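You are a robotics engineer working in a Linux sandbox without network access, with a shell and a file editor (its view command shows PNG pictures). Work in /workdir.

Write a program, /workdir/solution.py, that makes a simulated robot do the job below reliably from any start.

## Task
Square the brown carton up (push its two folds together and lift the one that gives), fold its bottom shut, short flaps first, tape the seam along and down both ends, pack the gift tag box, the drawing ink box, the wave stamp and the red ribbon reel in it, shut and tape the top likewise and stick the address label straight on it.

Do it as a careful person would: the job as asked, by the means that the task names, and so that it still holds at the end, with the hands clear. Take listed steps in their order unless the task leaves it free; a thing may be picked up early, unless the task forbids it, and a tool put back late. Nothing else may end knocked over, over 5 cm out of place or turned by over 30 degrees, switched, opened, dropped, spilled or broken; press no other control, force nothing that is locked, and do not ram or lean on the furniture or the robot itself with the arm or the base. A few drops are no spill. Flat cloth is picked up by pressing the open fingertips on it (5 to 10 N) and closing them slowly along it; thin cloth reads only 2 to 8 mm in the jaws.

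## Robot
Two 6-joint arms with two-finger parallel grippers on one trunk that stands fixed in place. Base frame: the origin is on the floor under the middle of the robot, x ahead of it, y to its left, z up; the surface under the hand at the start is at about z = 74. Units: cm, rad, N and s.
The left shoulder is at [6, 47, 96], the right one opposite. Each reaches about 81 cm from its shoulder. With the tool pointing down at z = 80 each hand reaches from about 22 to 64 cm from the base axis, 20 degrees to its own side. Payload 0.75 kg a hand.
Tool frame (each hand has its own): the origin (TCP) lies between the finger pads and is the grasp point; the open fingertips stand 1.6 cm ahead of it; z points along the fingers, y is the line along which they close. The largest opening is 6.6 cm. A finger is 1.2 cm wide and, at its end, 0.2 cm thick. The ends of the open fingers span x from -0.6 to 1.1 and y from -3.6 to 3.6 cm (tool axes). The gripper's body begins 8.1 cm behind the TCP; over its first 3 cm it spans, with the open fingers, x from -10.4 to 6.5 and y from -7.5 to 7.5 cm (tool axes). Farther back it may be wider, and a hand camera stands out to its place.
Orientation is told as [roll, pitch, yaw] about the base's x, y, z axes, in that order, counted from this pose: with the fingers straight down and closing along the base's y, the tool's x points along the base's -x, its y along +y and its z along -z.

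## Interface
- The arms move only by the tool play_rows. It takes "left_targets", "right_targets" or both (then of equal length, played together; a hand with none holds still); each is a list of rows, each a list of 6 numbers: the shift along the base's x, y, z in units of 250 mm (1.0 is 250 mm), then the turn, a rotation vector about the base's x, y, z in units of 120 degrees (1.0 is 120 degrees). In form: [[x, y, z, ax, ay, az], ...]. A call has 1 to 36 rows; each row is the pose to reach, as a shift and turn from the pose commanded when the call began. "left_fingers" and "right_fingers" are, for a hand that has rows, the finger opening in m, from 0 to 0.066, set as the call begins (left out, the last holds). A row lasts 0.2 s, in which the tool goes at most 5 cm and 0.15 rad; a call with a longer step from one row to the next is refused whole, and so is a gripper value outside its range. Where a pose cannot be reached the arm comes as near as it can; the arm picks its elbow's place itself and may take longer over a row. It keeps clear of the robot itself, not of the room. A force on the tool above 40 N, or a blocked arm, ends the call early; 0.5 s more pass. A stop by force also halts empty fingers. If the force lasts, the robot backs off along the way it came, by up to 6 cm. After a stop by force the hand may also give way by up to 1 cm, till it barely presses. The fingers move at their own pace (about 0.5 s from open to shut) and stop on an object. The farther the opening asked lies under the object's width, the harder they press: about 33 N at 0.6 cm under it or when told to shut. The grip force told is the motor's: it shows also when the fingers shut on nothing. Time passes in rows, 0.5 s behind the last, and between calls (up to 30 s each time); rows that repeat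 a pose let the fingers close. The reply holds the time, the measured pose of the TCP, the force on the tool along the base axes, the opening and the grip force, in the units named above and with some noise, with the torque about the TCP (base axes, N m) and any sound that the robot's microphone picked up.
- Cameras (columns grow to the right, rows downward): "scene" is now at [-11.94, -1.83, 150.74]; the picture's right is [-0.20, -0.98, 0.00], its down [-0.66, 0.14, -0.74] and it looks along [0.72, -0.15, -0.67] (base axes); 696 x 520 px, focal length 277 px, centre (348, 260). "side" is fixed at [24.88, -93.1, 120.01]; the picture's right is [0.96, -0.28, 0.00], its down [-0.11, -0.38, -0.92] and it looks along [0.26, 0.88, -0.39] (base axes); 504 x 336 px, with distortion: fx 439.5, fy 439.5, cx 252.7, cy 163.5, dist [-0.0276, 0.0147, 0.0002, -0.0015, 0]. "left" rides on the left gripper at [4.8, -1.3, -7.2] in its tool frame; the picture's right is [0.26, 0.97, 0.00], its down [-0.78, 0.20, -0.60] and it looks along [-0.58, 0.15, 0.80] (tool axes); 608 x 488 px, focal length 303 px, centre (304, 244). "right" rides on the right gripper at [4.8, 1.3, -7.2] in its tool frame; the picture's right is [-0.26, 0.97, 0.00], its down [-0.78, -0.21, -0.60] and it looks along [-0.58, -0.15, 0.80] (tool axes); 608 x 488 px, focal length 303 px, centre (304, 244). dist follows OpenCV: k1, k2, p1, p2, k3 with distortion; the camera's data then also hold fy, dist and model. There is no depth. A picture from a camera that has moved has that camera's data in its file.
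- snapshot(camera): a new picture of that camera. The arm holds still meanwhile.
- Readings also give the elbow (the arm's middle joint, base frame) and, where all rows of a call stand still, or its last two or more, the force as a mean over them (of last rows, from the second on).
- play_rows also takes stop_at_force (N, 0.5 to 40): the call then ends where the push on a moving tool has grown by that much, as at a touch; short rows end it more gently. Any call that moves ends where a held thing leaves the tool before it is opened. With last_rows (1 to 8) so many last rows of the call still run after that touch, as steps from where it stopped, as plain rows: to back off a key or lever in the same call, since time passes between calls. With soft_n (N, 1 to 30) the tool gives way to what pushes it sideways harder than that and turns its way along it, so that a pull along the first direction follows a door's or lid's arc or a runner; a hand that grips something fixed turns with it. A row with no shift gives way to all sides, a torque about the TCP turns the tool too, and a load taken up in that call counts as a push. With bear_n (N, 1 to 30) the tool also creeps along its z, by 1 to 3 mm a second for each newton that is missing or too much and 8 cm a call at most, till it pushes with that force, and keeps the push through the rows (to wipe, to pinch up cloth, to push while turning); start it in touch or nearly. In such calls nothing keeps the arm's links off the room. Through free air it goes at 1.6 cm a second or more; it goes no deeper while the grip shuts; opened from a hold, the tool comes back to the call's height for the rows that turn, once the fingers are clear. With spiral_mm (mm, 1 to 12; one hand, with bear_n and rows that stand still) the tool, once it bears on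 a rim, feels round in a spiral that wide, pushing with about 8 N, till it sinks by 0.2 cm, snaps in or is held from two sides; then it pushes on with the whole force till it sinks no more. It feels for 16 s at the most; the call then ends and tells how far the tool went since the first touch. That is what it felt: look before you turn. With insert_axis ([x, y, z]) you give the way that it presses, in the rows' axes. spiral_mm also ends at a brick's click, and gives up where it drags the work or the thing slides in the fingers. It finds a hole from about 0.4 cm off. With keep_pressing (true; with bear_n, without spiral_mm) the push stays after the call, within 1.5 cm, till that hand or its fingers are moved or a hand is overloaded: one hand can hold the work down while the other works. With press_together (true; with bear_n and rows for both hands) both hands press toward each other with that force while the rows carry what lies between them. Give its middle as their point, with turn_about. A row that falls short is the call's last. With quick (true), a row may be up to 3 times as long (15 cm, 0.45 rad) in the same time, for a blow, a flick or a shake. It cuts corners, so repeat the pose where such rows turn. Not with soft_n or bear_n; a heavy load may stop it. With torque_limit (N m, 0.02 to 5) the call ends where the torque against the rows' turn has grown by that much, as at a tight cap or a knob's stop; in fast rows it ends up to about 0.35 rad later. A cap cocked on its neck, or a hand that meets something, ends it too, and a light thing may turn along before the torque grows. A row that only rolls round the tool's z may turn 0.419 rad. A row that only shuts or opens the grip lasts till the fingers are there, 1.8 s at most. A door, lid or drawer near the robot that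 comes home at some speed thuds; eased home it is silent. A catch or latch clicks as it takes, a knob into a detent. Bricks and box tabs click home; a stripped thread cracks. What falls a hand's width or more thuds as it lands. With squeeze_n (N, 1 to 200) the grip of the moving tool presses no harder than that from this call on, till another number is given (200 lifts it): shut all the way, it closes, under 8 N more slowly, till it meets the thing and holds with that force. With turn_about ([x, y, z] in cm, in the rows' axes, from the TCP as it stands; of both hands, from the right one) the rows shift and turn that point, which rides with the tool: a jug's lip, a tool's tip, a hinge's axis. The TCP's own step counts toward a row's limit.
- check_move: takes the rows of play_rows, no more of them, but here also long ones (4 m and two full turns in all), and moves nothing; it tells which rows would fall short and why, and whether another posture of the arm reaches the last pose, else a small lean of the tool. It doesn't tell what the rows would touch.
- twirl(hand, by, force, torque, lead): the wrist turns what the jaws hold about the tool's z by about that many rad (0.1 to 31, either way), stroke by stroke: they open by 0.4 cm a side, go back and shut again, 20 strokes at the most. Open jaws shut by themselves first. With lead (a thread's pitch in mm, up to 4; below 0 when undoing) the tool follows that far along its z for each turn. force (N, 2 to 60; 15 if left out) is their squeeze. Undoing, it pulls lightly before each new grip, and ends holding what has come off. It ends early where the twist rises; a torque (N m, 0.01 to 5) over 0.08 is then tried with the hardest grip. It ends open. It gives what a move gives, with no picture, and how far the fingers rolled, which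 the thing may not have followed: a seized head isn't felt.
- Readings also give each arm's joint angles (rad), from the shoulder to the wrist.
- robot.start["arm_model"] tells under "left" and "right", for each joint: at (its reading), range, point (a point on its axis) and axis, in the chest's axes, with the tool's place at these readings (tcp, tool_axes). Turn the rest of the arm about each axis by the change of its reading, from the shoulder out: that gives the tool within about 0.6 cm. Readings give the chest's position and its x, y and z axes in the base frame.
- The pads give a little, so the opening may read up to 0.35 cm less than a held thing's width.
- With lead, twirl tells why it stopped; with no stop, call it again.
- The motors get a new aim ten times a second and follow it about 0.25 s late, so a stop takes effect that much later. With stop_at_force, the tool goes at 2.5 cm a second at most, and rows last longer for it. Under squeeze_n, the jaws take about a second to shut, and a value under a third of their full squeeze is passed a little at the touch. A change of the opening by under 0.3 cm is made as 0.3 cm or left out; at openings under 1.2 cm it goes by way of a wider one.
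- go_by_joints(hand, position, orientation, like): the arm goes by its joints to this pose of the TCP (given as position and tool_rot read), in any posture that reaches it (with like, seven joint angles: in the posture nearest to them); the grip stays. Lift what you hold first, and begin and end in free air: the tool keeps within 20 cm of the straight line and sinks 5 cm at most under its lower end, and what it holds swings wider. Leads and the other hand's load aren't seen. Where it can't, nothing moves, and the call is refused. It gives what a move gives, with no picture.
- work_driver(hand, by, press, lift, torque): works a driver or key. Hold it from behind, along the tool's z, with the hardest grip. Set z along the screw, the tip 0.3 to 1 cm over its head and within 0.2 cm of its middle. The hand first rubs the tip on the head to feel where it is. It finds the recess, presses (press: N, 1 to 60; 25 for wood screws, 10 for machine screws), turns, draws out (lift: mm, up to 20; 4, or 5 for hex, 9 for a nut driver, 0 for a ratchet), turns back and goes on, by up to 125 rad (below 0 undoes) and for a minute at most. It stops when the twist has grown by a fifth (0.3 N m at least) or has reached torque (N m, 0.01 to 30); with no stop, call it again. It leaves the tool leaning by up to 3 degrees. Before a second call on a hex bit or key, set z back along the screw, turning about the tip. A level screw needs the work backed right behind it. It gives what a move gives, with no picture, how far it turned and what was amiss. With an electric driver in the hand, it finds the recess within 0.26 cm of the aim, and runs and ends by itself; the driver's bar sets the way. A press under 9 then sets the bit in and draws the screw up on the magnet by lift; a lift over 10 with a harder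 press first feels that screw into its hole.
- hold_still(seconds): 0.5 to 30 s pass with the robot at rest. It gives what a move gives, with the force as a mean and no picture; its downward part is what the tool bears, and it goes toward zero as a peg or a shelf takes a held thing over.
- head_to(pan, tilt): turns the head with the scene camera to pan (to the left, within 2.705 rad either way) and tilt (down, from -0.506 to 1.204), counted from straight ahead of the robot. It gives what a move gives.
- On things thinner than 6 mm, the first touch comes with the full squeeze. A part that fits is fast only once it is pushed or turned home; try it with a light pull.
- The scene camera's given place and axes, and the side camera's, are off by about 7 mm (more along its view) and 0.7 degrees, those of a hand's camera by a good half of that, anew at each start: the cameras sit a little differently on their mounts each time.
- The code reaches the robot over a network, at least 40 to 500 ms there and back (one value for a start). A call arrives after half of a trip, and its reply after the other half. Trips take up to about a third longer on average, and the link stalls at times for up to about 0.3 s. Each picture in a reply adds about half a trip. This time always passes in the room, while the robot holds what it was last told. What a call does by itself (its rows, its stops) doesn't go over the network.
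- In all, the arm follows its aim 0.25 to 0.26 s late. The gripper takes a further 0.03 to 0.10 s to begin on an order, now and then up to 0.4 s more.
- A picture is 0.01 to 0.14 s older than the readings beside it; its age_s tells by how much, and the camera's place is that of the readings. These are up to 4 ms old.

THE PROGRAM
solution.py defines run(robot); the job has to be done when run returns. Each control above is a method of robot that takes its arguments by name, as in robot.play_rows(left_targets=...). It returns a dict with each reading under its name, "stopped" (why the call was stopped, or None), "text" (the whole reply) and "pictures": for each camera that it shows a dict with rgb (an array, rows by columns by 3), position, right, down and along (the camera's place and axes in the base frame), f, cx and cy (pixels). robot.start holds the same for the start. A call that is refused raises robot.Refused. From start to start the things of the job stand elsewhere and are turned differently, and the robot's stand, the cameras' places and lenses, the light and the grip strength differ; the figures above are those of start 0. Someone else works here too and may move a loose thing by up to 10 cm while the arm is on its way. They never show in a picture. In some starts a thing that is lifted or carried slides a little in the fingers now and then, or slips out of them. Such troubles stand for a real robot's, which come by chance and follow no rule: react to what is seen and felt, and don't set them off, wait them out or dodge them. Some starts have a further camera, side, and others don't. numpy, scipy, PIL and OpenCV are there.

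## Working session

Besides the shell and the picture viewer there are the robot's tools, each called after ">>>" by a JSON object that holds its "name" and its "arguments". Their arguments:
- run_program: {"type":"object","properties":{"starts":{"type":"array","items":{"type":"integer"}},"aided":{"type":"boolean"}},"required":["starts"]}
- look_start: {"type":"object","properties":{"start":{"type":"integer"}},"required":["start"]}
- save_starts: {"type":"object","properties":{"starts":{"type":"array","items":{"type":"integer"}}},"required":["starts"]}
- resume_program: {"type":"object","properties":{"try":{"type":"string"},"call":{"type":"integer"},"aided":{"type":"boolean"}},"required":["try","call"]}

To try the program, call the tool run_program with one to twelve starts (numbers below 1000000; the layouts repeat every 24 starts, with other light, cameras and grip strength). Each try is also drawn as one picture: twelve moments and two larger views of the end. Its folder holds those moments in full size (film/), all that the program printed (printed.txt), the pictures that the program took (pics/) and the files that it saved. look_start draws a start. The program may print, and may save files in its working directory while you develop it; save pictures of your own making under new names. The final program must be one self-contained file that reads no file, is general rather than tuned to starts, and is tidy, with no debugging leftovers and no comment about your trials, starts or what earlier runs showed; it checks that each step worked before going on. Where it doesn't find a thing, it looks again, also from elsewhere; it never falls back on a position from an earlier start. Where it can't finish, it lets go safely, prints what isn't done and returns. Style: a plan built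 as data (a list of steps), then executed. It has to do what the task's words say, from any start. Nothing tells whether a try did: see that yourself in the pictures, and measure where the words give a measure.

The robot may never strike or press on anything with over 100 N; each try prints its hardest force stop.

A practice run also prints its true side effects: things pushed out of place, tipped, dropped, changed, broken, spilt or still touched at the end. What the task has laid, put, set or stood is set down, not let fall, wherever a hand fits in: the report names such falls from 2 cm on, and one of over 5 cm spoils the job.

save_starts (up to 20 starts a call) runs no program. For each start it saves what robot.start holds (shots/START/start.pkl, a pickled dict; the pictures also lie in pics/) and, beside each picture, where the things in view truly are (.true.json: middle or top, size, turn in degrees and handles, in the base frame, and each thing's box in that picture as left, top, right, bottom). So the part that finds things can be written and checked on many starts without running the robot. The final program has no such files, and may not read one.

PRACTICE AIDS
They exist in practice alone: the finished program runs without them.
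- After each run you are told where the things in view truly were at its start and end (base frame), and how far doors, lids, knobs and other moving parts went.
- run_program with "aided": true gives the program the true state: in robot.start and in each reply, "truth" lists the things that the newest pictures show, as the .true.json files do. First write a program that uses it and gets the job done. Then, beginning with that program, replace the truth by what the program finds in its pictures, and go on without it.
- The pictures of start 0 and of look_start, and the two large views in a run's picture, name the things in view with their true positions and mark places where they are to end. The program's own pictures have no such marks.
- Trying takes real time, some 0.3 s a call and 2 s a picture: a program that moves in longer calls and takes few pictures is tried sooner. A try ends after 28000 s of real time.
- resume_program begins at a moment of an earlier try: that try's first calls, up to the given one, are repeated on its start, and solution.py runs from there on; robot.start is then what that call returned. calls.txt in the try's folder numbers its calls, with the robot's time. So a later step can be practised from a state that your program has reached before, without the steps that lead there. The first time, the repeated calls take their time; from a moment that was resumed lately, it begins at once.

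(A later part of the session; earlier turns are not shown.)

View /workdir/tmp/m.png

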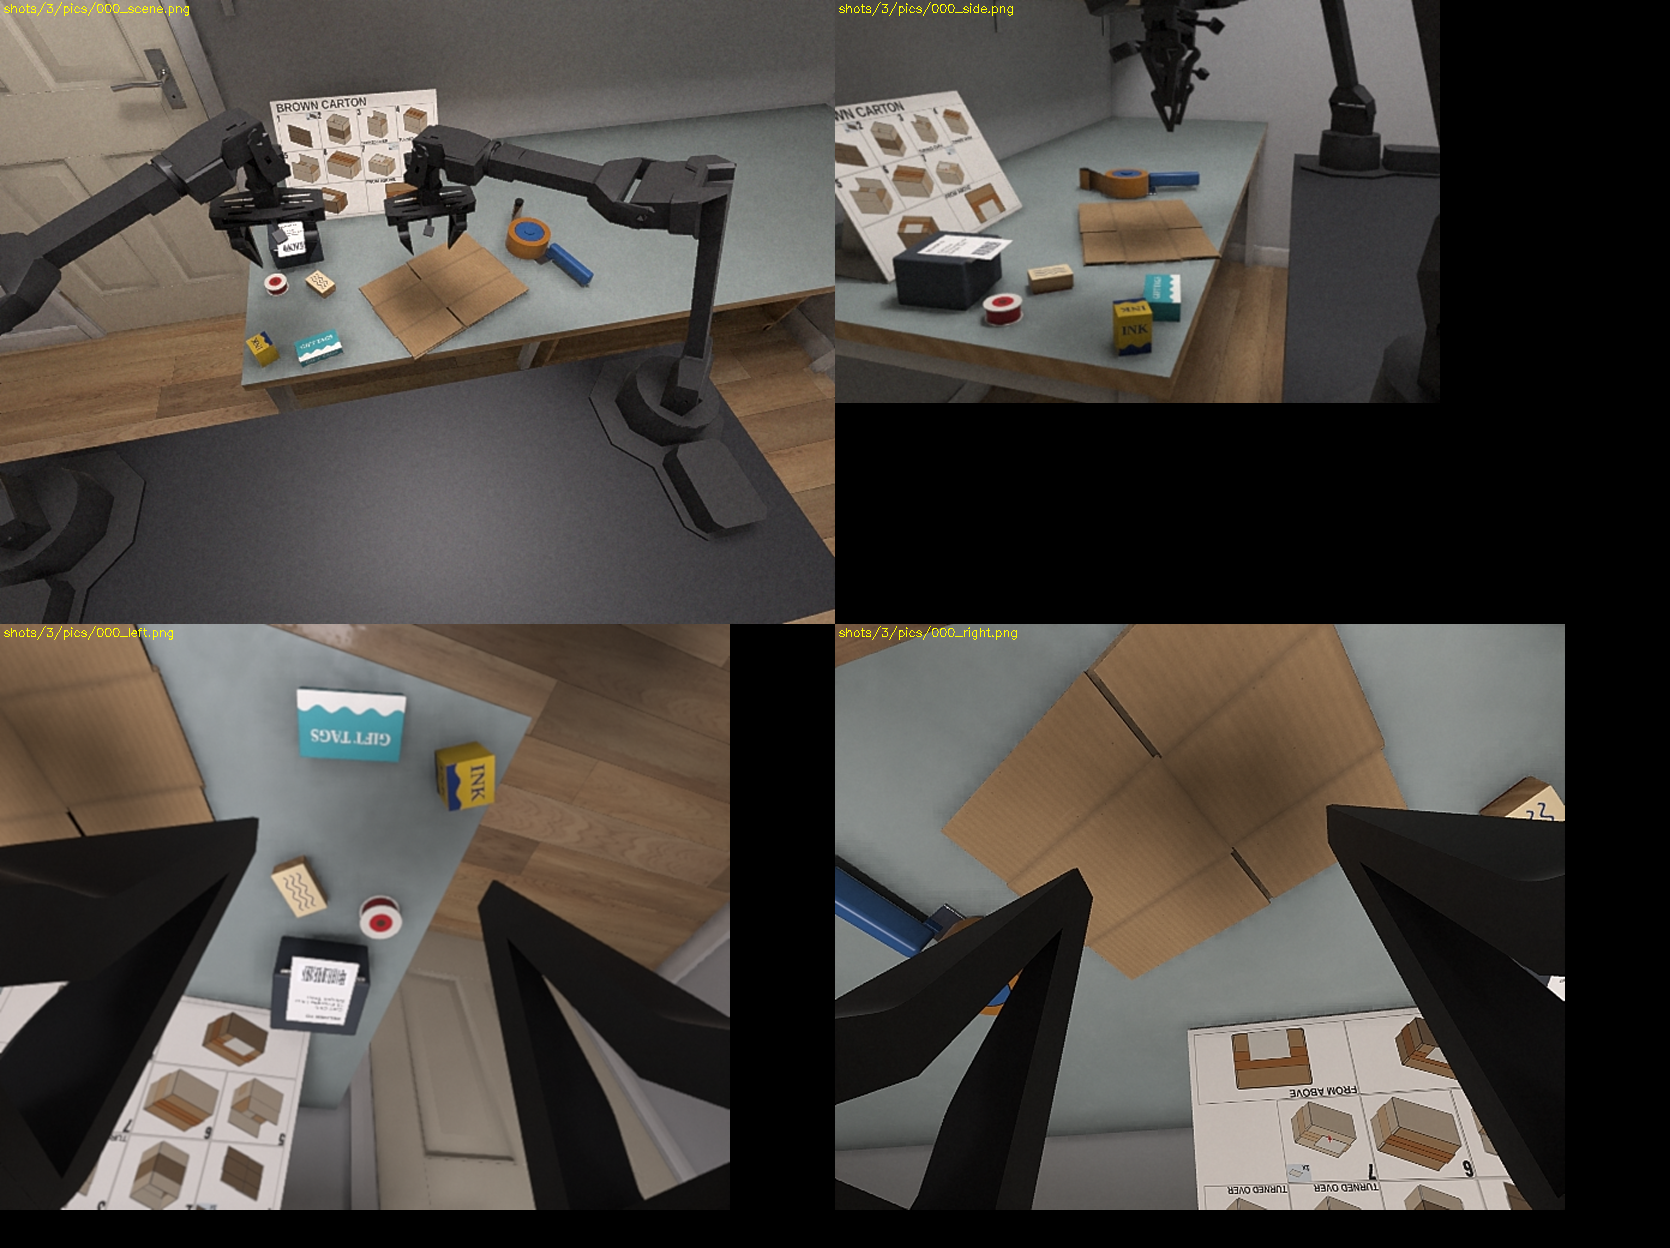

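View /workdir/tmp/m2.png

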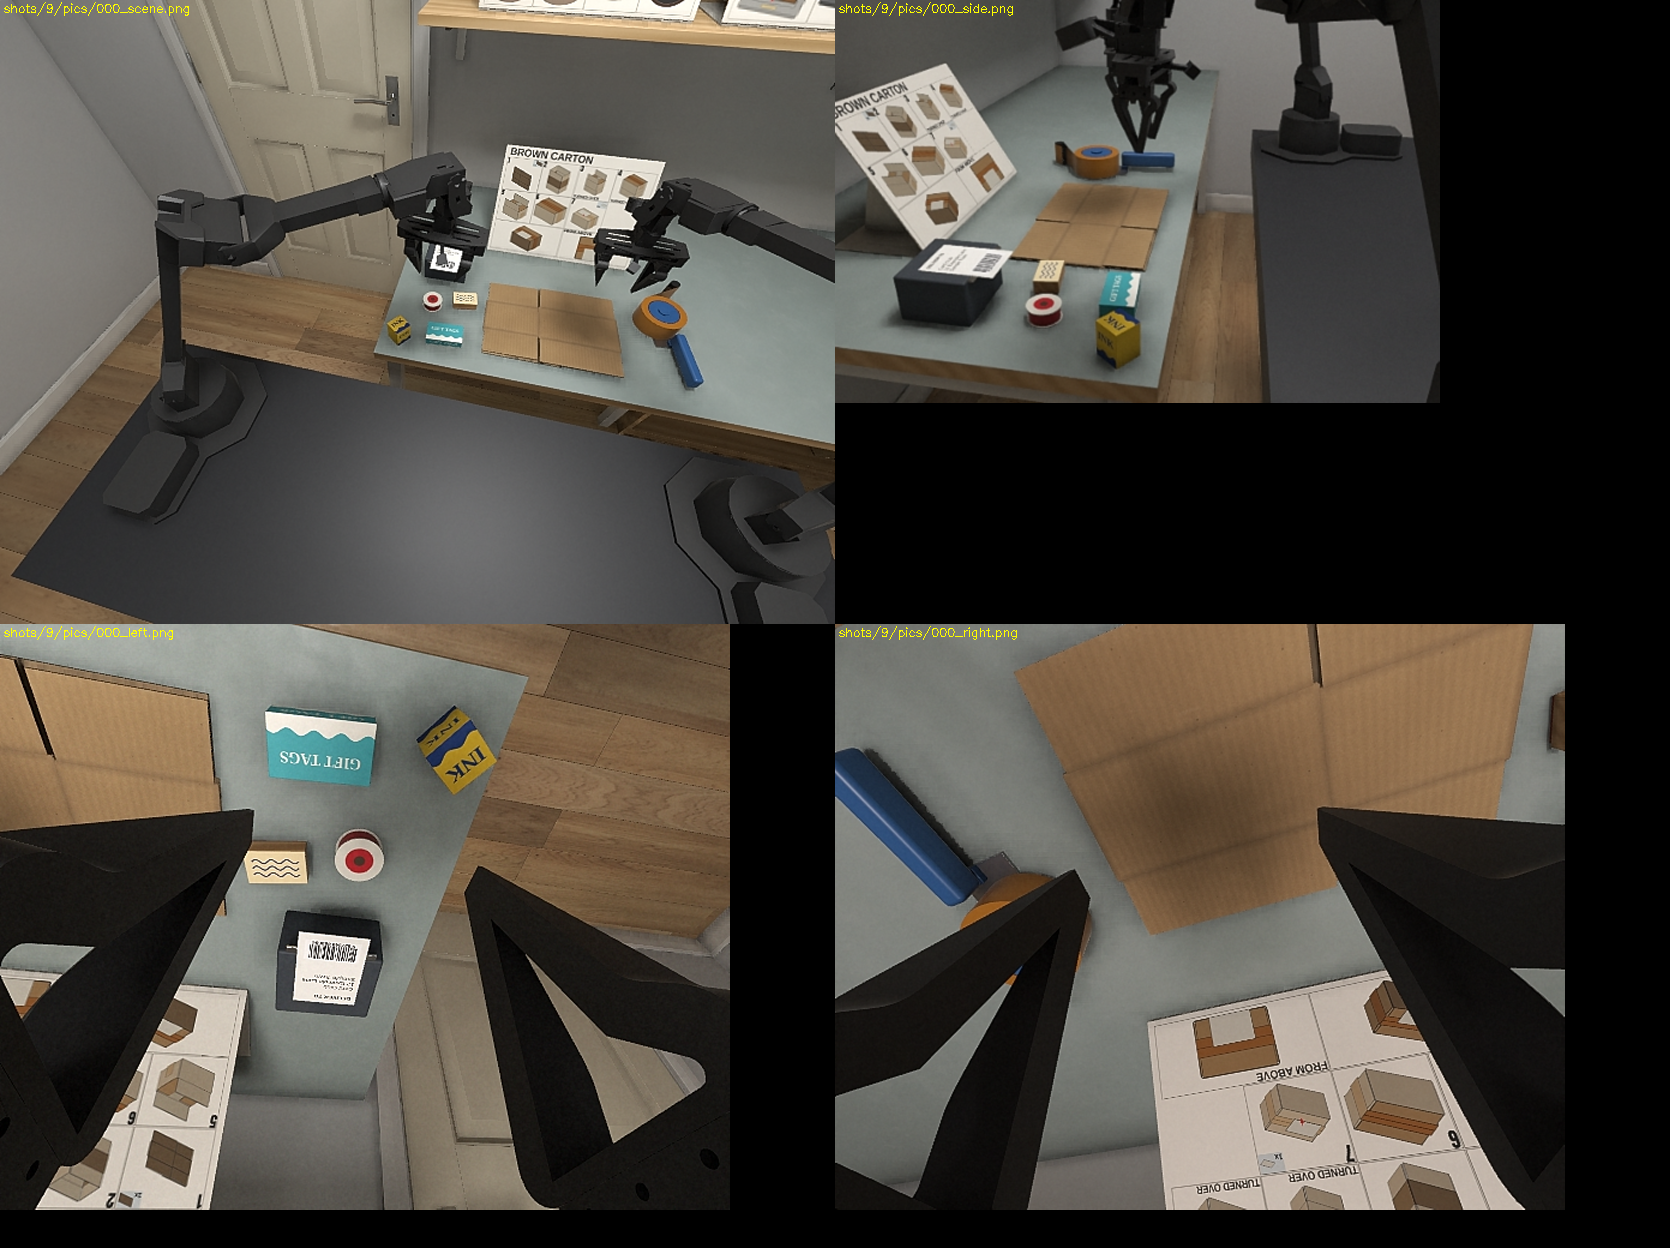

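```bash
cd /workdir && mkdir -p dev && cat > dev/base0.py <<'E'
import math, time, os, sys, pickle
import numpy as np
import cv2
from scipy.spatial.transform import Rotation as Rot, Slerp

R0 = np.diag([-1.0, 1.0, -1.0])
def V(*a): return np.array(a, float)
def unit(v):
    v = np.asarray(v, float); return v / np.linalg.norm(v)
def rpy2R(r): return Rot.from_euler('xyz', r).as_matrix() @ R0
def R2rpy(R): return Rot.from_matrix(R @ R0).as_euler('xyz')
def rv(v): return Rot.from_rotvec(v).as_matrix()
def logR(R): return Rot.from_matrix(R).as_rotvec()
def frame(z, y=None, x=None):
    z = unit(z)
    if y is not None:
        y = unit(np.asarray(y, float) - z * np.dot(y, z)); x = np.cross(y, z)
    else:
        x = unit(np.asarray(x, float) - z * np.dot(x, z)); y = np.cross(z, x)
    return np.column_stack([x, y, z])
CAM = {'left': (V(4.8,-1.3,-7.2), np.column_stack([unit([0.26,0.97,0]), unit([-0.78,0.2,-0.6]), unit([-0.58,0.15,0.8])])),
       'right': (V(4.8,1.3,-7.2), np.column_stack([unit([-0.26,0.97,0]), unit([-0.78,-0.21,-0.6]), unit([-0.58,-0.15,0.8])]))}
def look_pose(h, eye, target, down):
    c, C = CAM[h]
    C = Rot.from_matrix(C).as_matrix()
    W = frame(np.asarray(target,float) - eye, y=down)
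    R = W @ C.T
    return np.asarray(eye,float) - R @ c, R
E
cat > dev/e1.py <<'E'
def run(robot):
    print(os.getcwd(), os.listdir('.'), os.path.exists('/workdir/dev'), sys.path)
    print([m for m in dir(robot) if not m.startswith('_')])
    def go(h,p,R):
        try:
            r=robot.go_by_joints(hand=h,position=list(map(float,p)),orientation=list(map(float,R2rpy(R))))
            print(h,np.round(p,1),'->',r[h+'_position'],r[h+'_joint angles'],r['t'],r['stopped'])
        except robot.Refused as e:
            print('refused',e)
    def look(h,eye,tg,down):
        go(h,*look_pose(h,V(*eye),V(*tg),V(*down)))
        r=robot.snapshot(camera=h); 
        return r
    r=look('right',(48,-18,104),(73,-12,86),(0,0,1))
    print(r.keys(), r['text'])
    look('right',(54,-14,104),(73,-12,87),(0,0,1))
    look('right',(52,-49,102),(52,-49,74),(1,0,0))
    look('right',(58,-49,96),(60,-49,74),(1,0,0))
    look('right',(56,-66,94),(58,-49,76),(1,0,0))
    look('right',(58,-30,94),(58,-49,76),(1,0,0))
    look('left',(50,25,98),(60,9,79),(0,0,1))
    look('left',(42,9,98),(60,9,79),(0,0,1))
    r=robot.play_rows(right_targets=[[0,0,0.1,0,0,0]])
    print(r.keys(), r['text'], r['pictures'].keys())
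    print(robot.check_move(right_targets=[[0,0,0.1,0,0,0],[3,0,0,0,0,0]]))
E
cat dev/base0.py dev/e1.py > solution.py
```

```text
(no output)
```

>>> {"name": "run_program", "arguments": {"starts": [9], "aided": true}}

```text
start 9: the program ran to its end; ended at 12 s after 18 calls; force stops 0; side effects: none; picture: runs/003_start9/film.png
truly, at the start (base frame, cm): brown carton middle [48.0, -14.0, 74.2], turned -90.0 degrees; gift tag box middle [38.0, 5.5, 75.5], turned -86.0 degrees; brown carton inside top [43.5, -14.0, 81.3], turned -90.0 degrees; drawing ink box middle [36.0, 16.8, 76.7], turned -38.0 degrees; wave stamp middle [50.5, 2.0, 75.3], turned 99.0 degrees; red ribbon reel middle [48.4, 10.6, 75.2], turned 56.0 degrees; address label middle [60.5, 9.0, 81.5], turned -90.0 degrees; brown carton back bottom flap middle [39.4, -28.0, 75.1], turned to 0.0 degrees (shut 90.0, open 0.0); brown carton back wall middle [48.0, -28.0, 75.1], turned to 178.0 degrees (shut 90.0, open 0.0); brown carton back top flap middle [56.6, -28.0, 75.1], turned to 0.0 degrees (shut 90.0, open 0.0); brown carton front bottom flap middle [39.4, -14.0, 74.2], turned to 0.0 degrees (shut 90.0, open 0.0); brown carton left bottom flap middle [39.8, -11.0, 74.8], turned to 0.0 degrees (shut 90.0, open 0.0); brown carton left wall middle [48.0, -11.0, 74.8], turned to 2.0 degrees (shut 90.0, open 0.0); brown carton front top flap middle [56.6, -14.0, 74.2], turned to 0.0 degrees (shut 90.0, open 0.0); brown carton left top flap middle [56.2, -11.0, 74.8], turned to 0.0 degrees (shut 90.0, open 0.0); blue tape gun middle [51.4, -49.3, 76.9], turned 5.0 degrees
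truly, at the end (base frame, cm): brown carton middle [48.0, -14.0, 74.2], turned -90.0 degrees; gift tag box middle [38.0, 5.5, 75.5], turned -86.0 degrees; brown carton inside top [43.5, -14.0, 81.3], turned -90.0 degrees; drawing ink box middle [36.0, 16.8, 76.7], turned -38.0 degrees; wave stamp middle [50.5, 2.0, 75.3], turned 99.0 degrees; red ribbon reel middle [48.4, 10.6, 75.2], turned 56.0 degrees; address label middle [60.5, 9.0, 81.5], turned -90.0 degrees; blue tape gun middle [51.4, -49.3, 76.9], turned 5.0 degrees; label feeder middle [63.1, 9.0, 77.7], turned -90.0 degrees; brown carton left wall middle [48.0, -11.0, 74.8], turned to 2.0 degrees (shut 90.0, open 0.0); brown carton right top flap middle [56.2, -31.0, 74.4], turned to -0.0 degrees (shut 90.0, open 0.0); brown carton left bottom flap middle [39.8, -11.0, 74.8], turned to 0.0 degrees (shut 90.0, open 0.0); brown carton left top flap middle [56.2, -11.0, 74.8], turned to 0.0 degrees (shut 90.0, open 0.0); brown carton back wall middle [48.0, -28.0, 75.1], turned to 178.0 degrees (shut 90.0, open 0.0); brown carton back top flap middle [56.6, -28.0, 75.1], turned to 0.0 degrees (shut 90.0, open 0.0); brown carton right bottom flap middle [39.8, -31.0, 74.4], turned to -0.0 degrees (shut 90.0, open 0.0)
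truly, parts that move: brown carton back bottom flap turns from 90 (shut) to 0 (open) degrees: 0 at the start, 0 to 0 on the way, 0 at the end; brown carton back wall turns from 90 (shut) to 0 (open) degrees: 178 at the start, 178 to 178 on the way, 178 at the end; brown carton back top flap turns from 90 (shut) to 0 (open) degrees: 0 at the start, 0 to 0 on the way, 0 at the end; brown carton front bottom flap turns from 90 (shut) to 0 (open) degrees: 0 at the start, 0 to 0 on the way, 0 at the end; brown carton left bottom flap turns from 90 (shut) to 0 (open) degrees: 0 at the start, 0 to 0 on the way, 0 at the end; brown carton left wall turns from 90 (shut) to 0 (open) degrees: 2 at the start, 2 to 2 on the way, 2 at the end; brown carton front top flap turns from 90 (shut) to 0 (open) degrees: 0 at the start, 0 to 0 on the way, 0 at the end; brown carton left top flap turns from 90 (shut) to 0 (open) degrees: 0 at the start, 0 to 0 on the way, 0 at the end
5.5], 'size': [9.0, 5.2, 3.0], 'yaw': -86.0, 'tilt': 0, 'foot_top_z': [74.0, 77.0]}, {'name': 'brown carton inside', 'top': [43.5, -14.0, 81.3], 'size': [18.8, 12.8], 'yaw': -90.0}, {'name': 'drawing ink box', 'centre': [36.0, 16.8, 76.7], 'size': [4.2, 4.2, 5.5], 'yaw': -38.0, 'tilt': 0, 'foot_top_z': [74.0, 79.5]}, {'name': 'wave stamp', 'centre': [50.5, 2.0, 75.3], 'size': [6.4, 4.0, 2.7], 'yaw': 99.0, 'tilt': 0, 'foot_top_z': [74.0, 76.7]}, {'name': 'red ribbon reel', 'centre': [48.4, 10.6, 75.2], 'size': [5.2, 5.2, 2.4], 'yaw': 56.0, 'tilt': 0, 'foot_top_z': [74.0, 76.4]}, {'name': 'address label', 'centre': [60.5, 9.0, 81.5], 'size': [7.6, 11.4, 0.0], 'yaw': -90.0, 'tilt': 0, 'foot_top_z': [81.4, 81.6]}, {'name': 'blue tape gun', 'centre': [51.4, -49.3, 76.9], 'size': [30.7, 12.5, 5.8], 'yaw': 5.0, 'tilt':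 0, 'foot_top_z': [74.0, 79.8], 'handles': [[42.2, -51.8, 76.9]]}, {'name': 'label feeder', 'centre': [63.1, 9.0, 77.7], 'size': [12.0, 11.8, 7.5], 'yaw': -90.0, 'tilt': 0, 'foot_top_z': [74.0, 81.5]}, {'name': 'brown carton left wall', 'centre': [48.0, -11.0, 74.8], 'moves': 'turns', 'axis': [-1.0, 0.0, 0.0], 'pivot': [48.0, -18.0, 74.9], 'now': 2.0, 'shut_open': [90.0, 0.0]}, {'name': 'brown carton right top flap', 'centre': [56.2, -31.0, 74.4], 'handles': [[59.0, -31.0, 74.4]], 'moves': 'turns', 'axis': [0.0, -1.0, 0.03], 'pivot': [52.7, -31.0, 74.4], 'now': -0.0, 'shut_open': [90.0, 0.0]}, {'name': 'brown carton left bottom flap', 'centre': [39.8, -11.0, 74.8], 'handles': [[37.0, -13.2, 74.9]], 'moves': 'turns', 'axis': [0.0, -1.0, 0.03], 'pivot': [43.3, -11.0, 74.8], 'now': 0.0, 'shut_open': [90.0, 0.0]}, {'name': 'brown carton left top flap', 'centre': [56.2, -11.0, 74.8], 'handles': [[59.0, -11.0, 74.8]], 'moves': 'turns', 'axis': [0.0, 1.0, -0.03], 'pivot': [52.7, -11.0, 74.8], 'now': 0.0, 'shut_open': [90.0, 0.0]}, {'name': 'brown carton back wall', 'centre': [48.0, -28.0, 75.1], 'moves': 'turns', 'axis': [-1.0, 0.0, 0.0], 'pivot': [48.0, -38.0, 74.9], 'now': 178.0, 'shut_open': [90.0, 0.0]}, {'name': 'brown carton back top flap', 'centre': [56.6, -28.0, 75.1], 'handles': [[59.4, -28.0, 75.1]], 'moves': 'turns', 'axis': [0.0, 1.0, 0.0], 'pivot': [53.1, -28.0, 75.1], 'now': 0.0, 'shut_open': [90.0, 0.0]}, {'name': 'brown carton right bottom flap', 'centre': [39.8, -31.0, 74.4], 'handles': [[37.0, -28.8, 74.3]], 'moves': 'turns', 'axis': [0.0, 1.0, -0.03], 'pivot': [43.3, -31.0, 74.4], 'now': -0.0, 'shut_open': [90.0, 0.0]}], 'pictures': {}}
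```

```bash
cd /workdir && ls -R runs/003_start9 | head -70; cut -c1-700 runs/003_start9/printed.txt | head -70; cat runs/003_start9/calls.txt | cut -c1-200
```

```text
runs/003_start9:
calls.txt
film
film.png
pics
printed.txt
solution.py

runs/003_start9/film:
00_0s.png
01_0s.png
02_5s.png
03_5s.png
04_5s.png
05_5s.png
06_10s.png
07_10s.png
08_10s.png
09_10s.png
10_12s.png
11_12s.png

runs/003_start9/pics:
000_left.json
000_left.png
000_right.json
000_right.png
000_scene.json
000_scene.png
000_side.json
000_side.png
002_right.json
002_right.png
004_right.json
004_right.png
006_right.json
006_right.png
008_right.json
008_right.png
011_right.json
011_right.png
013_right.json
013_right.png
015_left.json
015_left.png
018_left.json
018_left.png
['Refused', 'start']
right [ 54.8 -16.4  98.7] -> [54.45, -16.54, 97.78] [0.6, 0.604, 0.0, 0.979, -0.115, 1.293, 0.12] 1.5 None
dict_keys(['stopped', 'text', 'taken', 'truth', 'pictures']) taken
refused it found no way there; nothing moved
right [ 51.7 -49.   93.3] -> [51.32, -49.25, 92.55] [-0.037, 0.918, 0.0, 0.686, -0.033, 2.185, -0.305] 4.2 None
refused it found no way there; nothing moved
refused it found no way there; nothing moved
refused it found no way there; nothing moved
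left [53.2 20.  91.6] -> [53.03, 20.07, 91.14] [0.496, 0.632, 0.0, 1.131, 0.068, 1.267, -0.785] 8.1 None
left [47.8  9.  91.4] -> [47.53, 9.3, 90.5] [0.764, 0.763, 0.0, 0.916, -0.08, 1.403, 0.515] 10.3 None
dict_keys(['stopped', 'text', 't', 'left_position', 'left_tool_rot', 'left_contact_force', 'left_torque', 'left_gripper_width', 'left_grasp_force', 'left_joint angles', 'left_elbow', 'right_position', 'right_tool_rot', 'right_contact_force', 'right_torque', 'right_gripper_width', 'right_grasp_force', 'right_joint angles', 'right_elbow', 'right hand out of reach, approached as far as the arm can', "right joints allow a turn about the tool's z of", 'chest position', 'chest axes', 'head pan, tilt', 'truth', 'pictures']) t: 11.5
left_position: [47.56, 9.31, 90.51]
left_tool_rot: [0.04, -0.093, -0.263]
left_contact_force: [-7.8, 6.3, -1.8]
left_torque: [-0.15, -0.11, -0.06]
left_gripper_width: 6.59
left_grasp_force: 0.0
left_joint angles: [0.764, 0.763, 0.0, 0.915, -0.08, 1.403, 0.515]
left_elbow: [24.11, 29.7, 113.59]
right_position: [51.25, -49.18, 92.64]
right_tool_rot: [0.19, 0.632, 0.321]
right_contact_force: [2.2, -0.5, 0.0]
right_torque: [-0.05, -0.14, -0.02]
right_gripper_width: 6.59
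right_grasp_force: 0.1
right_joint angles: [-0.037, 0.92, 0.0, 0.682, -0.033, 2.196, -0.307]
right_elbow: [33.49, -48.0, 109.4]
right hand out of reach, approached as far as the arm can: row 1 (row 1: joint 5 at its end (1 is at the shoulder); short by 1.8 cm and 0.0 rad)
right joints allow a turn about the tool's z of: [3.316, -2.618]
chest position: [-0.02, -0.0, 96.01]
chest axes: [[1.0, 0.0, 0.0], [0.0, 1.0, 0.0], [0.0, 0.0, 1.0]]
head pan, tilt: [0.23, 0.916] dict_keys([])
{'stopped': None, 'text': 'right hand would fall short: row 1, 2 (row 1: joint 5 at its end (1 is at the shoulder); short by 2.2 cm and 0.0 rad; no clear posture reaches the last pose from here)', 'right hand would fall short': 'row 1, 2 (row 1: joint 5 at its end (1 is at the shoulder); short by 2.2 cm and 0.0 rad; no clear posture reaches the last pose from here)', 'truth': [{'name': 'brown carton', 'centre': [48.0, -14.0, 74.2], 'size': [20.0, 10.1, 0.4], 'yaw': -90.0, 'tilt': 0, 'foot_top_z': [74.0, 74.3]}, {'name': 'gift tag box', 'centre': [38.0, 5.5, 75.5], 'size': [9.0, 5.2, 3.0], 'yaw': -86.0, 'tilt': 0, 'foot_top_z': [74.0, 77.0]}, {'name': 'brown carton inside', 'top': [43.5, -14.
1 1.5 s go_by_joints
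2 1.6 s snapshot
3 2.2 s snapshot
4 4.2 s go_by_joints
5 4.4 s snapshot
6 4.9 s snapshot
7 5.3 s snapshot
8 5.8 s snapshot
9 8.1 s go_by_joints
10 8.3 s snapshot
11 10.3 s go_by_joints
12 10.4 s snapshot
13 11.5 s play_rows
14 11.7 s check_move
```

```bash
cd /workdir && python3 - <<'E'
import cv2,numpy as np
d='runs/003_start9/pics/'
a=[cv2.rotate(cv2.imread(d+f),cv2.ROTATE_180) for f in ['002_right.png','006_right.png','015_left.png','018_left.png']]
M=np.vstack([np.hstack(a[:2]),np.hstack(a[2:])])
cv2.imwrite('tmp/m.png',cv2.resize(M,None,fx=1.4,fy=1.4,interpolation=cv2.INTER_CUBIC))
E
```

```text
(no output)
```

View /workdir/tmp/m.png

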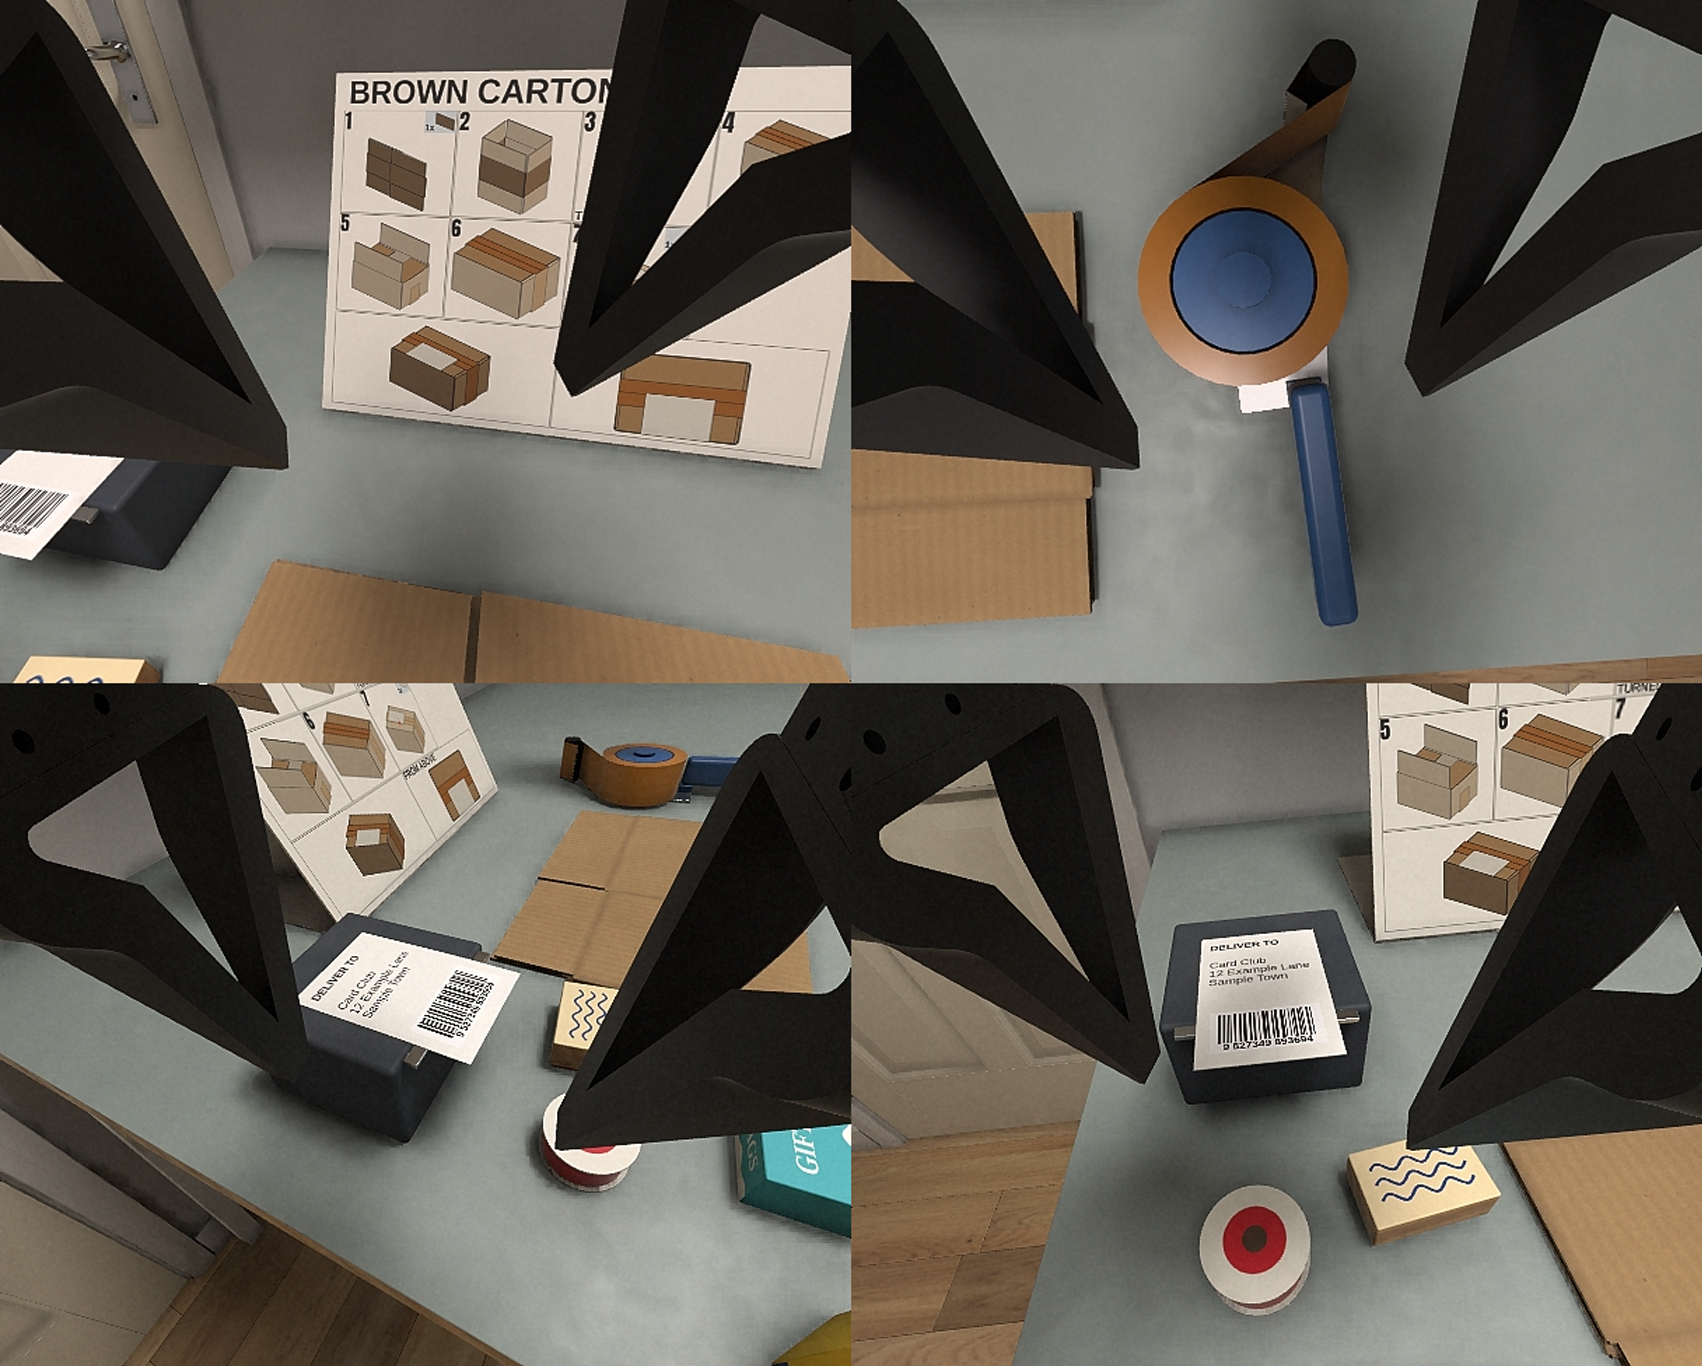

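```bash
cd /workdir && cat >> dev/base0.py <<'E'

def Rz(a):
    c, s = math.cos(a), math.sin(a); return np.array([[c, -s, 0], [s, c, 0], [0, 0, 1.0]])
def Ry(a):
    c, s = math.cos(a), math.sin(a); return np.array([[c, 0, s], [0, 1.0, 0], [-s, 0, c]])
def Rx(a):
    c, s = math.cos(a), math.sin(a); return np.array([[1.0, 0, 0], [0, c, -s], [0, s, c]])
def wrap(a): return (a + math.pi) % (2 * math.pi) - math.pi
SH = {'left': V(6, 47, 96), 'right': V(6, -47, 96)}
SG = {'left': -1.0, 'right': 1.0}
L1, L2, L3, A1 = 30.594, 30.0, 20.0, 0.1974
QLO = V(-3.054, -1.815, 0.035, -3.054, -1.832, -3.054)
QHI = V(3.054, 1.2217, 3.106, 3.054, 2.199, 3.054)
def fk(h, q, full=False):
    s = SG[h]
    B = Rz(s * q[0])
    e = SH[h] + B @ V(math.sin(q[1] + A1), 0, math.cos(q[1] + A1)) * L1
    F = B @ Ry(q[1] + q[2])
    w = e + F[:, 2] * L2
    R = F @ Rz(s * q[3]) @ Ry(q[4]) @ Rz(s * q[5])
    p = w + R[:, 2] * L3
    return (p, R, e, w) if full else (p, R)
def ik_all(h, p, R):
    s = SG[h]
    d = p - R[:, 2] * L3 - SH[h]
    r = math.hypot(d[0], d[1]); D = math.hypot(r, d[2])
    if D > L1 + L2 - 1e-3 or D < 5: return []
    yaw = math.atan2(d[1], d[0])
    a = math.acos((L1 * L1 + D * D - L2 * L2) / (2 * L1 * D))
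    b = math.acos((L2 * L2 + D * D - L1 * L1) / (2 * L2 * D))
    t = math.atan2(r, d[2])
    q2 = t - a - A1; q3 = t + b - q2
    M = (Rz(yaw) @ Ry(q2 + q3)).T @ R
    q5 = math.acos(max(-1, min(1, M[2, 2])))
    q4 = math.atan2(M[1, 2], M[0, 2]); q6 = math.atan2(M[2, 1], -M[2, 0])
    return [V(s * yaw, q2, q3, s * q4, q5, s * q6), V(s * yaw, q2, q3, s * wrap(q4 + math.pi), -q5, s * wrap(q6 + math.pi))]
def margin(q): return float(min((q - QLO).min(), (QHI - q).min()))
def ik(h, p, R, near=None, m=0.02):
    S = [q for q in ik_all(h, p, R) if margin(q) > m]
    if not S: return None
    if near is None: near = V(0.5, 0.3, 1.2, 0, 1.4, 0)
    return min(S, key=lambda q: np.abs(q - near)[3:5].sum())
def q6of(a): return V(*[a[i] for i in (0, 1, 3, 4, 5, 6)])
def q7of(q): return [float(v) for v in (q[0], q[1], 0, q[2], q[3], q[4], q[5])]
E
cat > tmp/t.py <<'E'
exec(open('/workdir/dev/base0.py').read())
for s in (0,5,9,20):
    d=pickle.load(open(f'/workdir/shots/{s}/start.pkl','rb'))
    for h in ('left','right'):
        q=q6of(d['arm_model'][h]['at']); p,R=fk(h,q)
        print(np.round(p-d[h+'_position'],2), np.round(logR(R@rpy2R(d[h+'_tool_rot']).T),3), np.round(ik(h,p,R)-q,4))
        pic=d['pictures'][h]
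        print('   cam',np.round(R.T@(np.array(pic['position'])-p),2), np.round(R.T@pic['right'],3),np.round(R.T@pic['down'],3),np.round(R.T@pic['along'],3),pic['f'],pic['cx'],pic['rgb'].shape)
    pic=d['pictures']['scene']; print({k:v for k,v in pic.items() if k!='rgb'}, pic['rgb'].shape, d['head pan, tilt'])
E
python3 tmp/t.py
cat > dev/e1.py <<'E'
def run(robot):
    def look(h,eye,tg):
        best=None
        ax=unit(V(*tg)-V(*eye)); u=unit(np.cross(ax,[0.3,0.5,0.1]))
        for a in np.arange(0,6.28,0.1):
            p,R=look_pose(h,V(*eye),V(*tg),rv(ax*a)@u)
            q=ik(h,p,R,m=0.1)
            if q is None: continue
            low=min((p+R@V(*c))[2] for c in [(0,3.6,1.6),(0,-3.6,1.6),(-10.4,0,-8),(6.5,0,-8),(3,7.5,-8),(3,-7.5,-8),(-3,7.5,-8),(-3,-7.5,-8)])
            sc=min(low,84)-abs(q[3])*.5-abs(q[5])*.3
            if low>77 and (best is None or sc>best[0]): best=(sc,p,R,q,low)
        if best is None: print('no',eye); return
        sc,p,R,q,low=best
        try:
            r=robot.go_by_joints(hand=h,position=list(map(float,p+V(0,0,8))),orientation=list(map(float,R2rpy(R))),like=q7of(q))
        except robot.Refused as e: print('refused up',eye)
        try:
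            r=robot.go_by_joints(hand=h,position=list(map(float,p)),orientation=list(map(float,R2rpy(R))),like=q7of(q))
            print(eye,low,r['stopped'])
        except robot.Refused as e:
            print('refused',eye); return
        robot.snapshot(camera=h)
        robot.play_rows(**{h+'_targets':[[0,0,.15,0,0,0],[0,0,.3,0,0,0]]})
    robot.head_to(pan=-0.1,tilt=0.65)
    look('right',(56,-14,100),(72,-14,81))
    look('right',(62,-14,94),(72,-14,80))
    look('right',(58,-50,93),(63,-50,78))
    look('right',(62,-38,88),(63,-50,77))
    look('right',(60,-62,88),(63,-50,77))
    look('right',(52,-36,86),(62,-50,77))
    look('right',(52,-64,86),(62,-50,77))
    look('right',(44,-38,86),(47,-50,77))
    look('right',(44,-64,86),(47,-50,77))
    look('right',(66,-42,90),(64,-50,77))
E
cat dev/base0.py dev/e1.py > solution.py
```

```text
[-0.   -0.03 -0.05] [-0.    -0.    -0.001] [ 0. -0. -0. -0.  0.  0.]
   cam [ 4.85 -1.27 -7.3 ] [0.256 0.967 0.001] [-0.775  0.206 -0.597] [-0.578  0.152  0.802] 303.3 304.0 (488, 608, 3)
[ 0.01  0.   -0.03] [-0.     0.001  0.   ] [ 0.  0. -0.  0.  0.  0.]
   cam [ 4.83  1.3  -7.27] [-0.257  0.966  0.   ] [-0.775 -0.206 -0.598] [-0.577 -0.154  0.802] 303.3 304.0 (488, 608, 3)
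{'position': array([-11.94,  -1.83, 150.74]), 'right': array([-0.2043, -0.9789,  0.    ]), 'down': array([-0.6593,  0.1376, -0.7392]), 'along': array([ 0.7236, -0.151 , -0.6735]), 'f': 277.4, 'cx': 348.0, 'cy': 260.0, 'age_s': 0.052} (520, 696, 3) [-0.206, 0.738]
[ 0.05  0.03 -0.02] [-0.     0.001 -0.002] [-0.  0. -0. -0.  0. -0.]
   cam [ 4.91 -1.33 -7.3 ] [0.258 0.966 0.001] [-0.774  0.208 -0.598] [-0.578  0.154  0.802] 303.3 304.0 (488, 608, 3)
[ 0.    0.02 -0.06] [0.    0.002 0.   ] [ 0.  0.  0.  0. -0. -0.]
   cam [ 4.83  1.25 -7.28] [-0.255  0.967  0.   ] [-0.775 -0.204 -0.598] [-0.578 -0.153  0.802] 303.3 304.0 (488, 608, 3)
{'position': array([-11.83,   0.85, 150.67]), 'right': array([ 0.0957, -0.9954,  0.    ]), 'down': array([-0.6755, -0.0649, -0.7345]), 'along': array([ 0.7311,  0.0703, -0.6786]), 'f': 295.9, 'cx': 348.0, 'cy': 260.0, 'age_s': 0.047} (520, 696, 3) [0.096, 0.745]
[ 0.01 -0.04 -0.04] [-0.     0.002 -0.   ] [ 0.  0.  0. -0. -0.  0.]
   cam [ 4.88 -1.22 -7.33] [ 0.256  0.966 -0.   ] [-0.775  0.206 -0.598] [-0.578  0.153  0.802] 303.3 304.0 (488, 608, 3)
[ 0.03  0.02 -0.03] [0.001 0.    0.001] [-0.  0.  0. -0.  0.  0.]
   cam [ 4.85  1.26 -7.26] [-0.257  0.966 -0.   ] [-0.775 -0.206 -0.597] [-0.577 -0.153  0.802] 303.3 304.0 (488, 608, 3)
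{'position': array([-12.95,   1.82, 149.24]), 'right': array([ 0.2286, -0.9735,  0.    ]), 'down': array([-0.7719, -0.1812, -0.6093]), 'along': array([ 0.5932,  0.1393, -0.7929]), 'f': 287.6, 'cx': 348.0, 'cy': 260.0, 'age_s': 0.036} (520, 696, 3) [0.23, 0.916]
[ 0.02  0.02 -0.05] [-0.     0.001 -0.001] [ 0. -0.  0.  0. -0.  0.]
   cam [ 4.85 -1.35 -7.32] [ 0.256  0.967 -0.001] [-0.775  0.205 -0.598] [-0.578  0.154  0.801] 303.3 304.0 (488, 608, 3)
[ 0.01  0.03 -0.04] [-0.001  0.002  0.   ] [ 0.  0. -0. -0.  0. -0.]
   cam [ 4.86  1.26 -7.29] [-0.258  0.966 -0.002] [-0.775 -0.208 -0.598] [-0.578 -0.152  0.802] 303.3 304.0 (488, 608, 3)
{'position': array([-12.38,   0.38, 149.73]), 'right': array([ 0.046 , -0.9989,  0.    ]), 'down': array([-0.7535, -0.0347, -0.6565]), 'along': array([ 0.6559,  0.0302, -0.7543]), 'f': 348.0, 'cx': 348.0, 'cy': 260.0, 'age_s': 0.038} (520, 696, 3) [0.045, 0.855]
```

>>> {"name": "run_program", "arguments": {"starts": [9]}}

```text
start 9: the program ran to its end; ended at 52 s after 41 calls; force stops 0; side effects: none; picture: runs/004_start9/film.png
truly, at the start (base frame, cm): brown carton middle [48.0, -14.0, 74.2], turned -90.0 degrees; gift tag box middle [38.0, 5.5, 75.5], turned -86.0 degrees; brown carton inside top [43.5, -14.0, 81.3], turned -90.0 degrees; drawing ink box middle [36.0, 16.8, 76.7], turned -38.0 degrees; wave stamp middle [50.5, 2.0, 75.3], turned 99.0 degrees; red ribbon reel middle [48.4, 10.6, 75.2], turned 56.0 degrees; address label middle [60.5, 9.0, 81.5], turned -90.0 degrees; brown carton back bottom flap middle [39.4, -28.0, 75.1], turned to 0.0 degrees (shut 90.0, open 0.0); brown carton back wall middle [48.0, -28.0, 75.1], turned to 178.0 degrees (shut 90.0, open 0.0); brown carton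 back top flap middle [56.6, -28.0, 75.1], turned to 0.0 degrees (shut 90.0, open 0.0); brown carton front bottom flap middle [39.4, -14.0, 74.2], turned to 0.0 degrees (shut 90.0, open 0.0); brown carton left bottom flap middle [39.8, -11.0, 74.8], turned to 0.0 degrees (shut 90.0, open 0.0); brown carton left wall middle [48.0, -11.0, 74.8], turned to 2.0 degrees (shut 90.0, open 0.0); brown carton front top flap middle [56.6, -14.0, 74.2], turned to 0.0 degrees (shut 90.0, open 0.0); brown carton left top flap middle [56.2, -11.0, 74.8], turned to 0.0 degrees (shut 90.0, open 0.0); blue tape gun middle [51.4, -49.3, 76.9], turned 5.0 degrees
truly, at the end (base frame, cm): brown carton middle [48.0, -14.0, 74.2], turned -90.0 degrees; gift tag box middle [38.0, 5.5, 75.5], turned -86.0 degrees; brown carton inside top [43.5, -14.0, 81.3], turned -90.0 degrees; drawing ink box middle [36.0, 16.8, 76.7], turned -38.0 degrees; wave stamp middle [50.5, 2.0, 75.3], turned 99.0 degrees; red ribbon reel middle [48.4, 10.6, 75.2], turned 56.0 degrees; address label middle [60.5, 9.0, 81.5], turned -90.0 degrees; blue tape gun middle [51.3, -49.3, 76.9], turned 5.0 degrees; brown carton right top flap middle [56.2, -31.0, 74.4], turned to -0.0 degrees (shut 90.0, open 0.0); brown carton back top flap middle [56.6, -28.0, 75.1], turned to 0.0 degrees (shut 90.0, open 0.0); brown carton right wall middle [48.0, -31.0, 74.4], turned to 2.0 degrees (shut 90.0, open 0.0); brown carton back wall middle [48.0, -28.0, 75.1], turned to 178.0 degrees (shut 90.0, open 0.0); carton leaflet middle [83.9, -23.0, 87.3], turned -90.0 degrees; brown carton back bottom flap middle [39.4, -28.0, 75.1], turned to 0.0 degrees (shut 90.0, open 0.0); brown carton left bottom flap middle [39.8, -11.0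, 74.8], turned to 0.0 degrees (shut 90.0, open 0.0); brown carton front top flap middle [56.6, -14.0, 74.2], turned to 0.0 degrees (shut 90.0, open 0.0)
truly, parts that move: brown carton back bottom flap turns from 90 (shut) to 0 (open) degrees: 0 at the start, 0 to 0 on the way, 0 at the end; brown carton back wall turns from 90 (shut) to 0 (open) degrees: 178 at the start, 178 to 178 on the way, 178 at the end; brown carton back top flap turns from 90 (shut) to 0 (open) degrees: 0 at the start, 0 to 0 on the way, 0 at the end; brown carton front bottom flap turns from 90 (shut) to 0 (open) degrees: 0 at the start, 0 to 0 on the way, 0 at the end; brown carton left bottom flap turns from 90 (shut) to 0 (open) degrees: 0 at the start, 0 to 0 on the way, 0 at the end; brown carton left wall turns from 90 (shut) to 0 (open) degrees: 2 at the start, 2 to 2 on the way, 2 at the end; brown carton front top flap turns from 90 (shut) to 0 (open) degrees: 0 at the start, 0 to 0 on the way, 0 at the end; brown carton left top flap turns from 90 (shut) to 0 (open) degrees: 0 at the start, 0 to 0 on the way, 0 at the end
refused up (56, -14, 100)
(56, -14, 100) 90.14512251575974 None
(62, -14, 94) 83.35981270694501 None
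refused up (58, -50, 93)
(58, -50, 93) 82.91226953998287 None
(62, -38, 88) 80.28453427203273 None
(60, -62, 88) 80.32381150797731 None
(52, -36, 86) 80.12881681401083 None
(52, -64, 86) 80.1460184870906 None
(44, -38, 86) 78.99809926525887 None
(44, -64, 86) 79.48653341500051 None
refused up (66, -42, 90)
(66, -42, 90) 80.75995424254079 None
```

```bash
cd /workdir && cat > tmp/up.py <<'E'
import sys,cv2,json,glob,numpy as np
def upright(f,scale=1.0,size=None):
    im=cv2.imread(f); j=json.load(open(f[:-4]+'.json'))
    up=np.array([0,0,1.0])+np.array([0.05,0,0]); a=np.degrees(np.arctan2(np.dot(up,j['right']),-np.dot(up,j['down'])))
    h,w=im.shape[:2]; M=cv2.getRotationMatrix2D((w/2,h/2),a,scale)
    W,H=size or (int(w*scale),int(h*scale)); M[:,2]+=(W/2-w/2,H/2-h/2)
    o=cv2.warpAffine(im,M,(W,H),flags=cv2.INTER_CUBIC)
    cv2.putText(o,f.split('/')[-1],(3,12),0,0.4,(0,255,255),1)
    return o
def grid(ims,cols):
    h=max(i.shape[0] for i in ims); w=max(i.shape[1] for i in ims)
    rows=(len(ims)+cols-1)//cols
    M=np.zeros((rows*h,cols*w,3),np.uint8)
    for k,i in enumerate(ims): M[k//cols*h:k//cols*h+i.shape[0],k%cols*w:k%cols*w+i.shape[1]]=i
    return M
E
ls runs/004_start9/pics/*.png | tr '\n' ' '; python3 - <<'E'
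exec(open('/workdir/tmp/up.py').read())
fs=sorted(glob.glob('/workdir/runs/004_start9/pics/*_right.png'))[1:]
g=lambda i:(255*(i/255.)**0.6).astype(np.uint8)
cv2.imwrite('/workdir/tmp/m.png',grid([upright(f,1.7,(800,800)) for f in fs[:2]],2))
cv2.imwrite('/workdir/tmp/m2.png',grid([g(upright(f,1.5,(480,440))) for f in fs[2:]],4))
E
```

```text
runs/004_start9/pics/000_left.png runs/004_start9/pics/000_right.png runs/004_start9/pics/000_scene.png runs/004_start9/pics/000_side.png runs/004_start9/pics/004_right.png runs/004_start9/pics/009_right.png runs/004_start9/pics/014_right.png runs/004_start9/pics/019_right.png runs/004_start9/pics/024_right.png runs/004_start9/pics/029_right.png runs/004_start9/pics/034_right.png runs/004_start9/pics/039_right.png runs/004_start9/pics/044_right.png runs/004_start9/pics/049_right.png 
```

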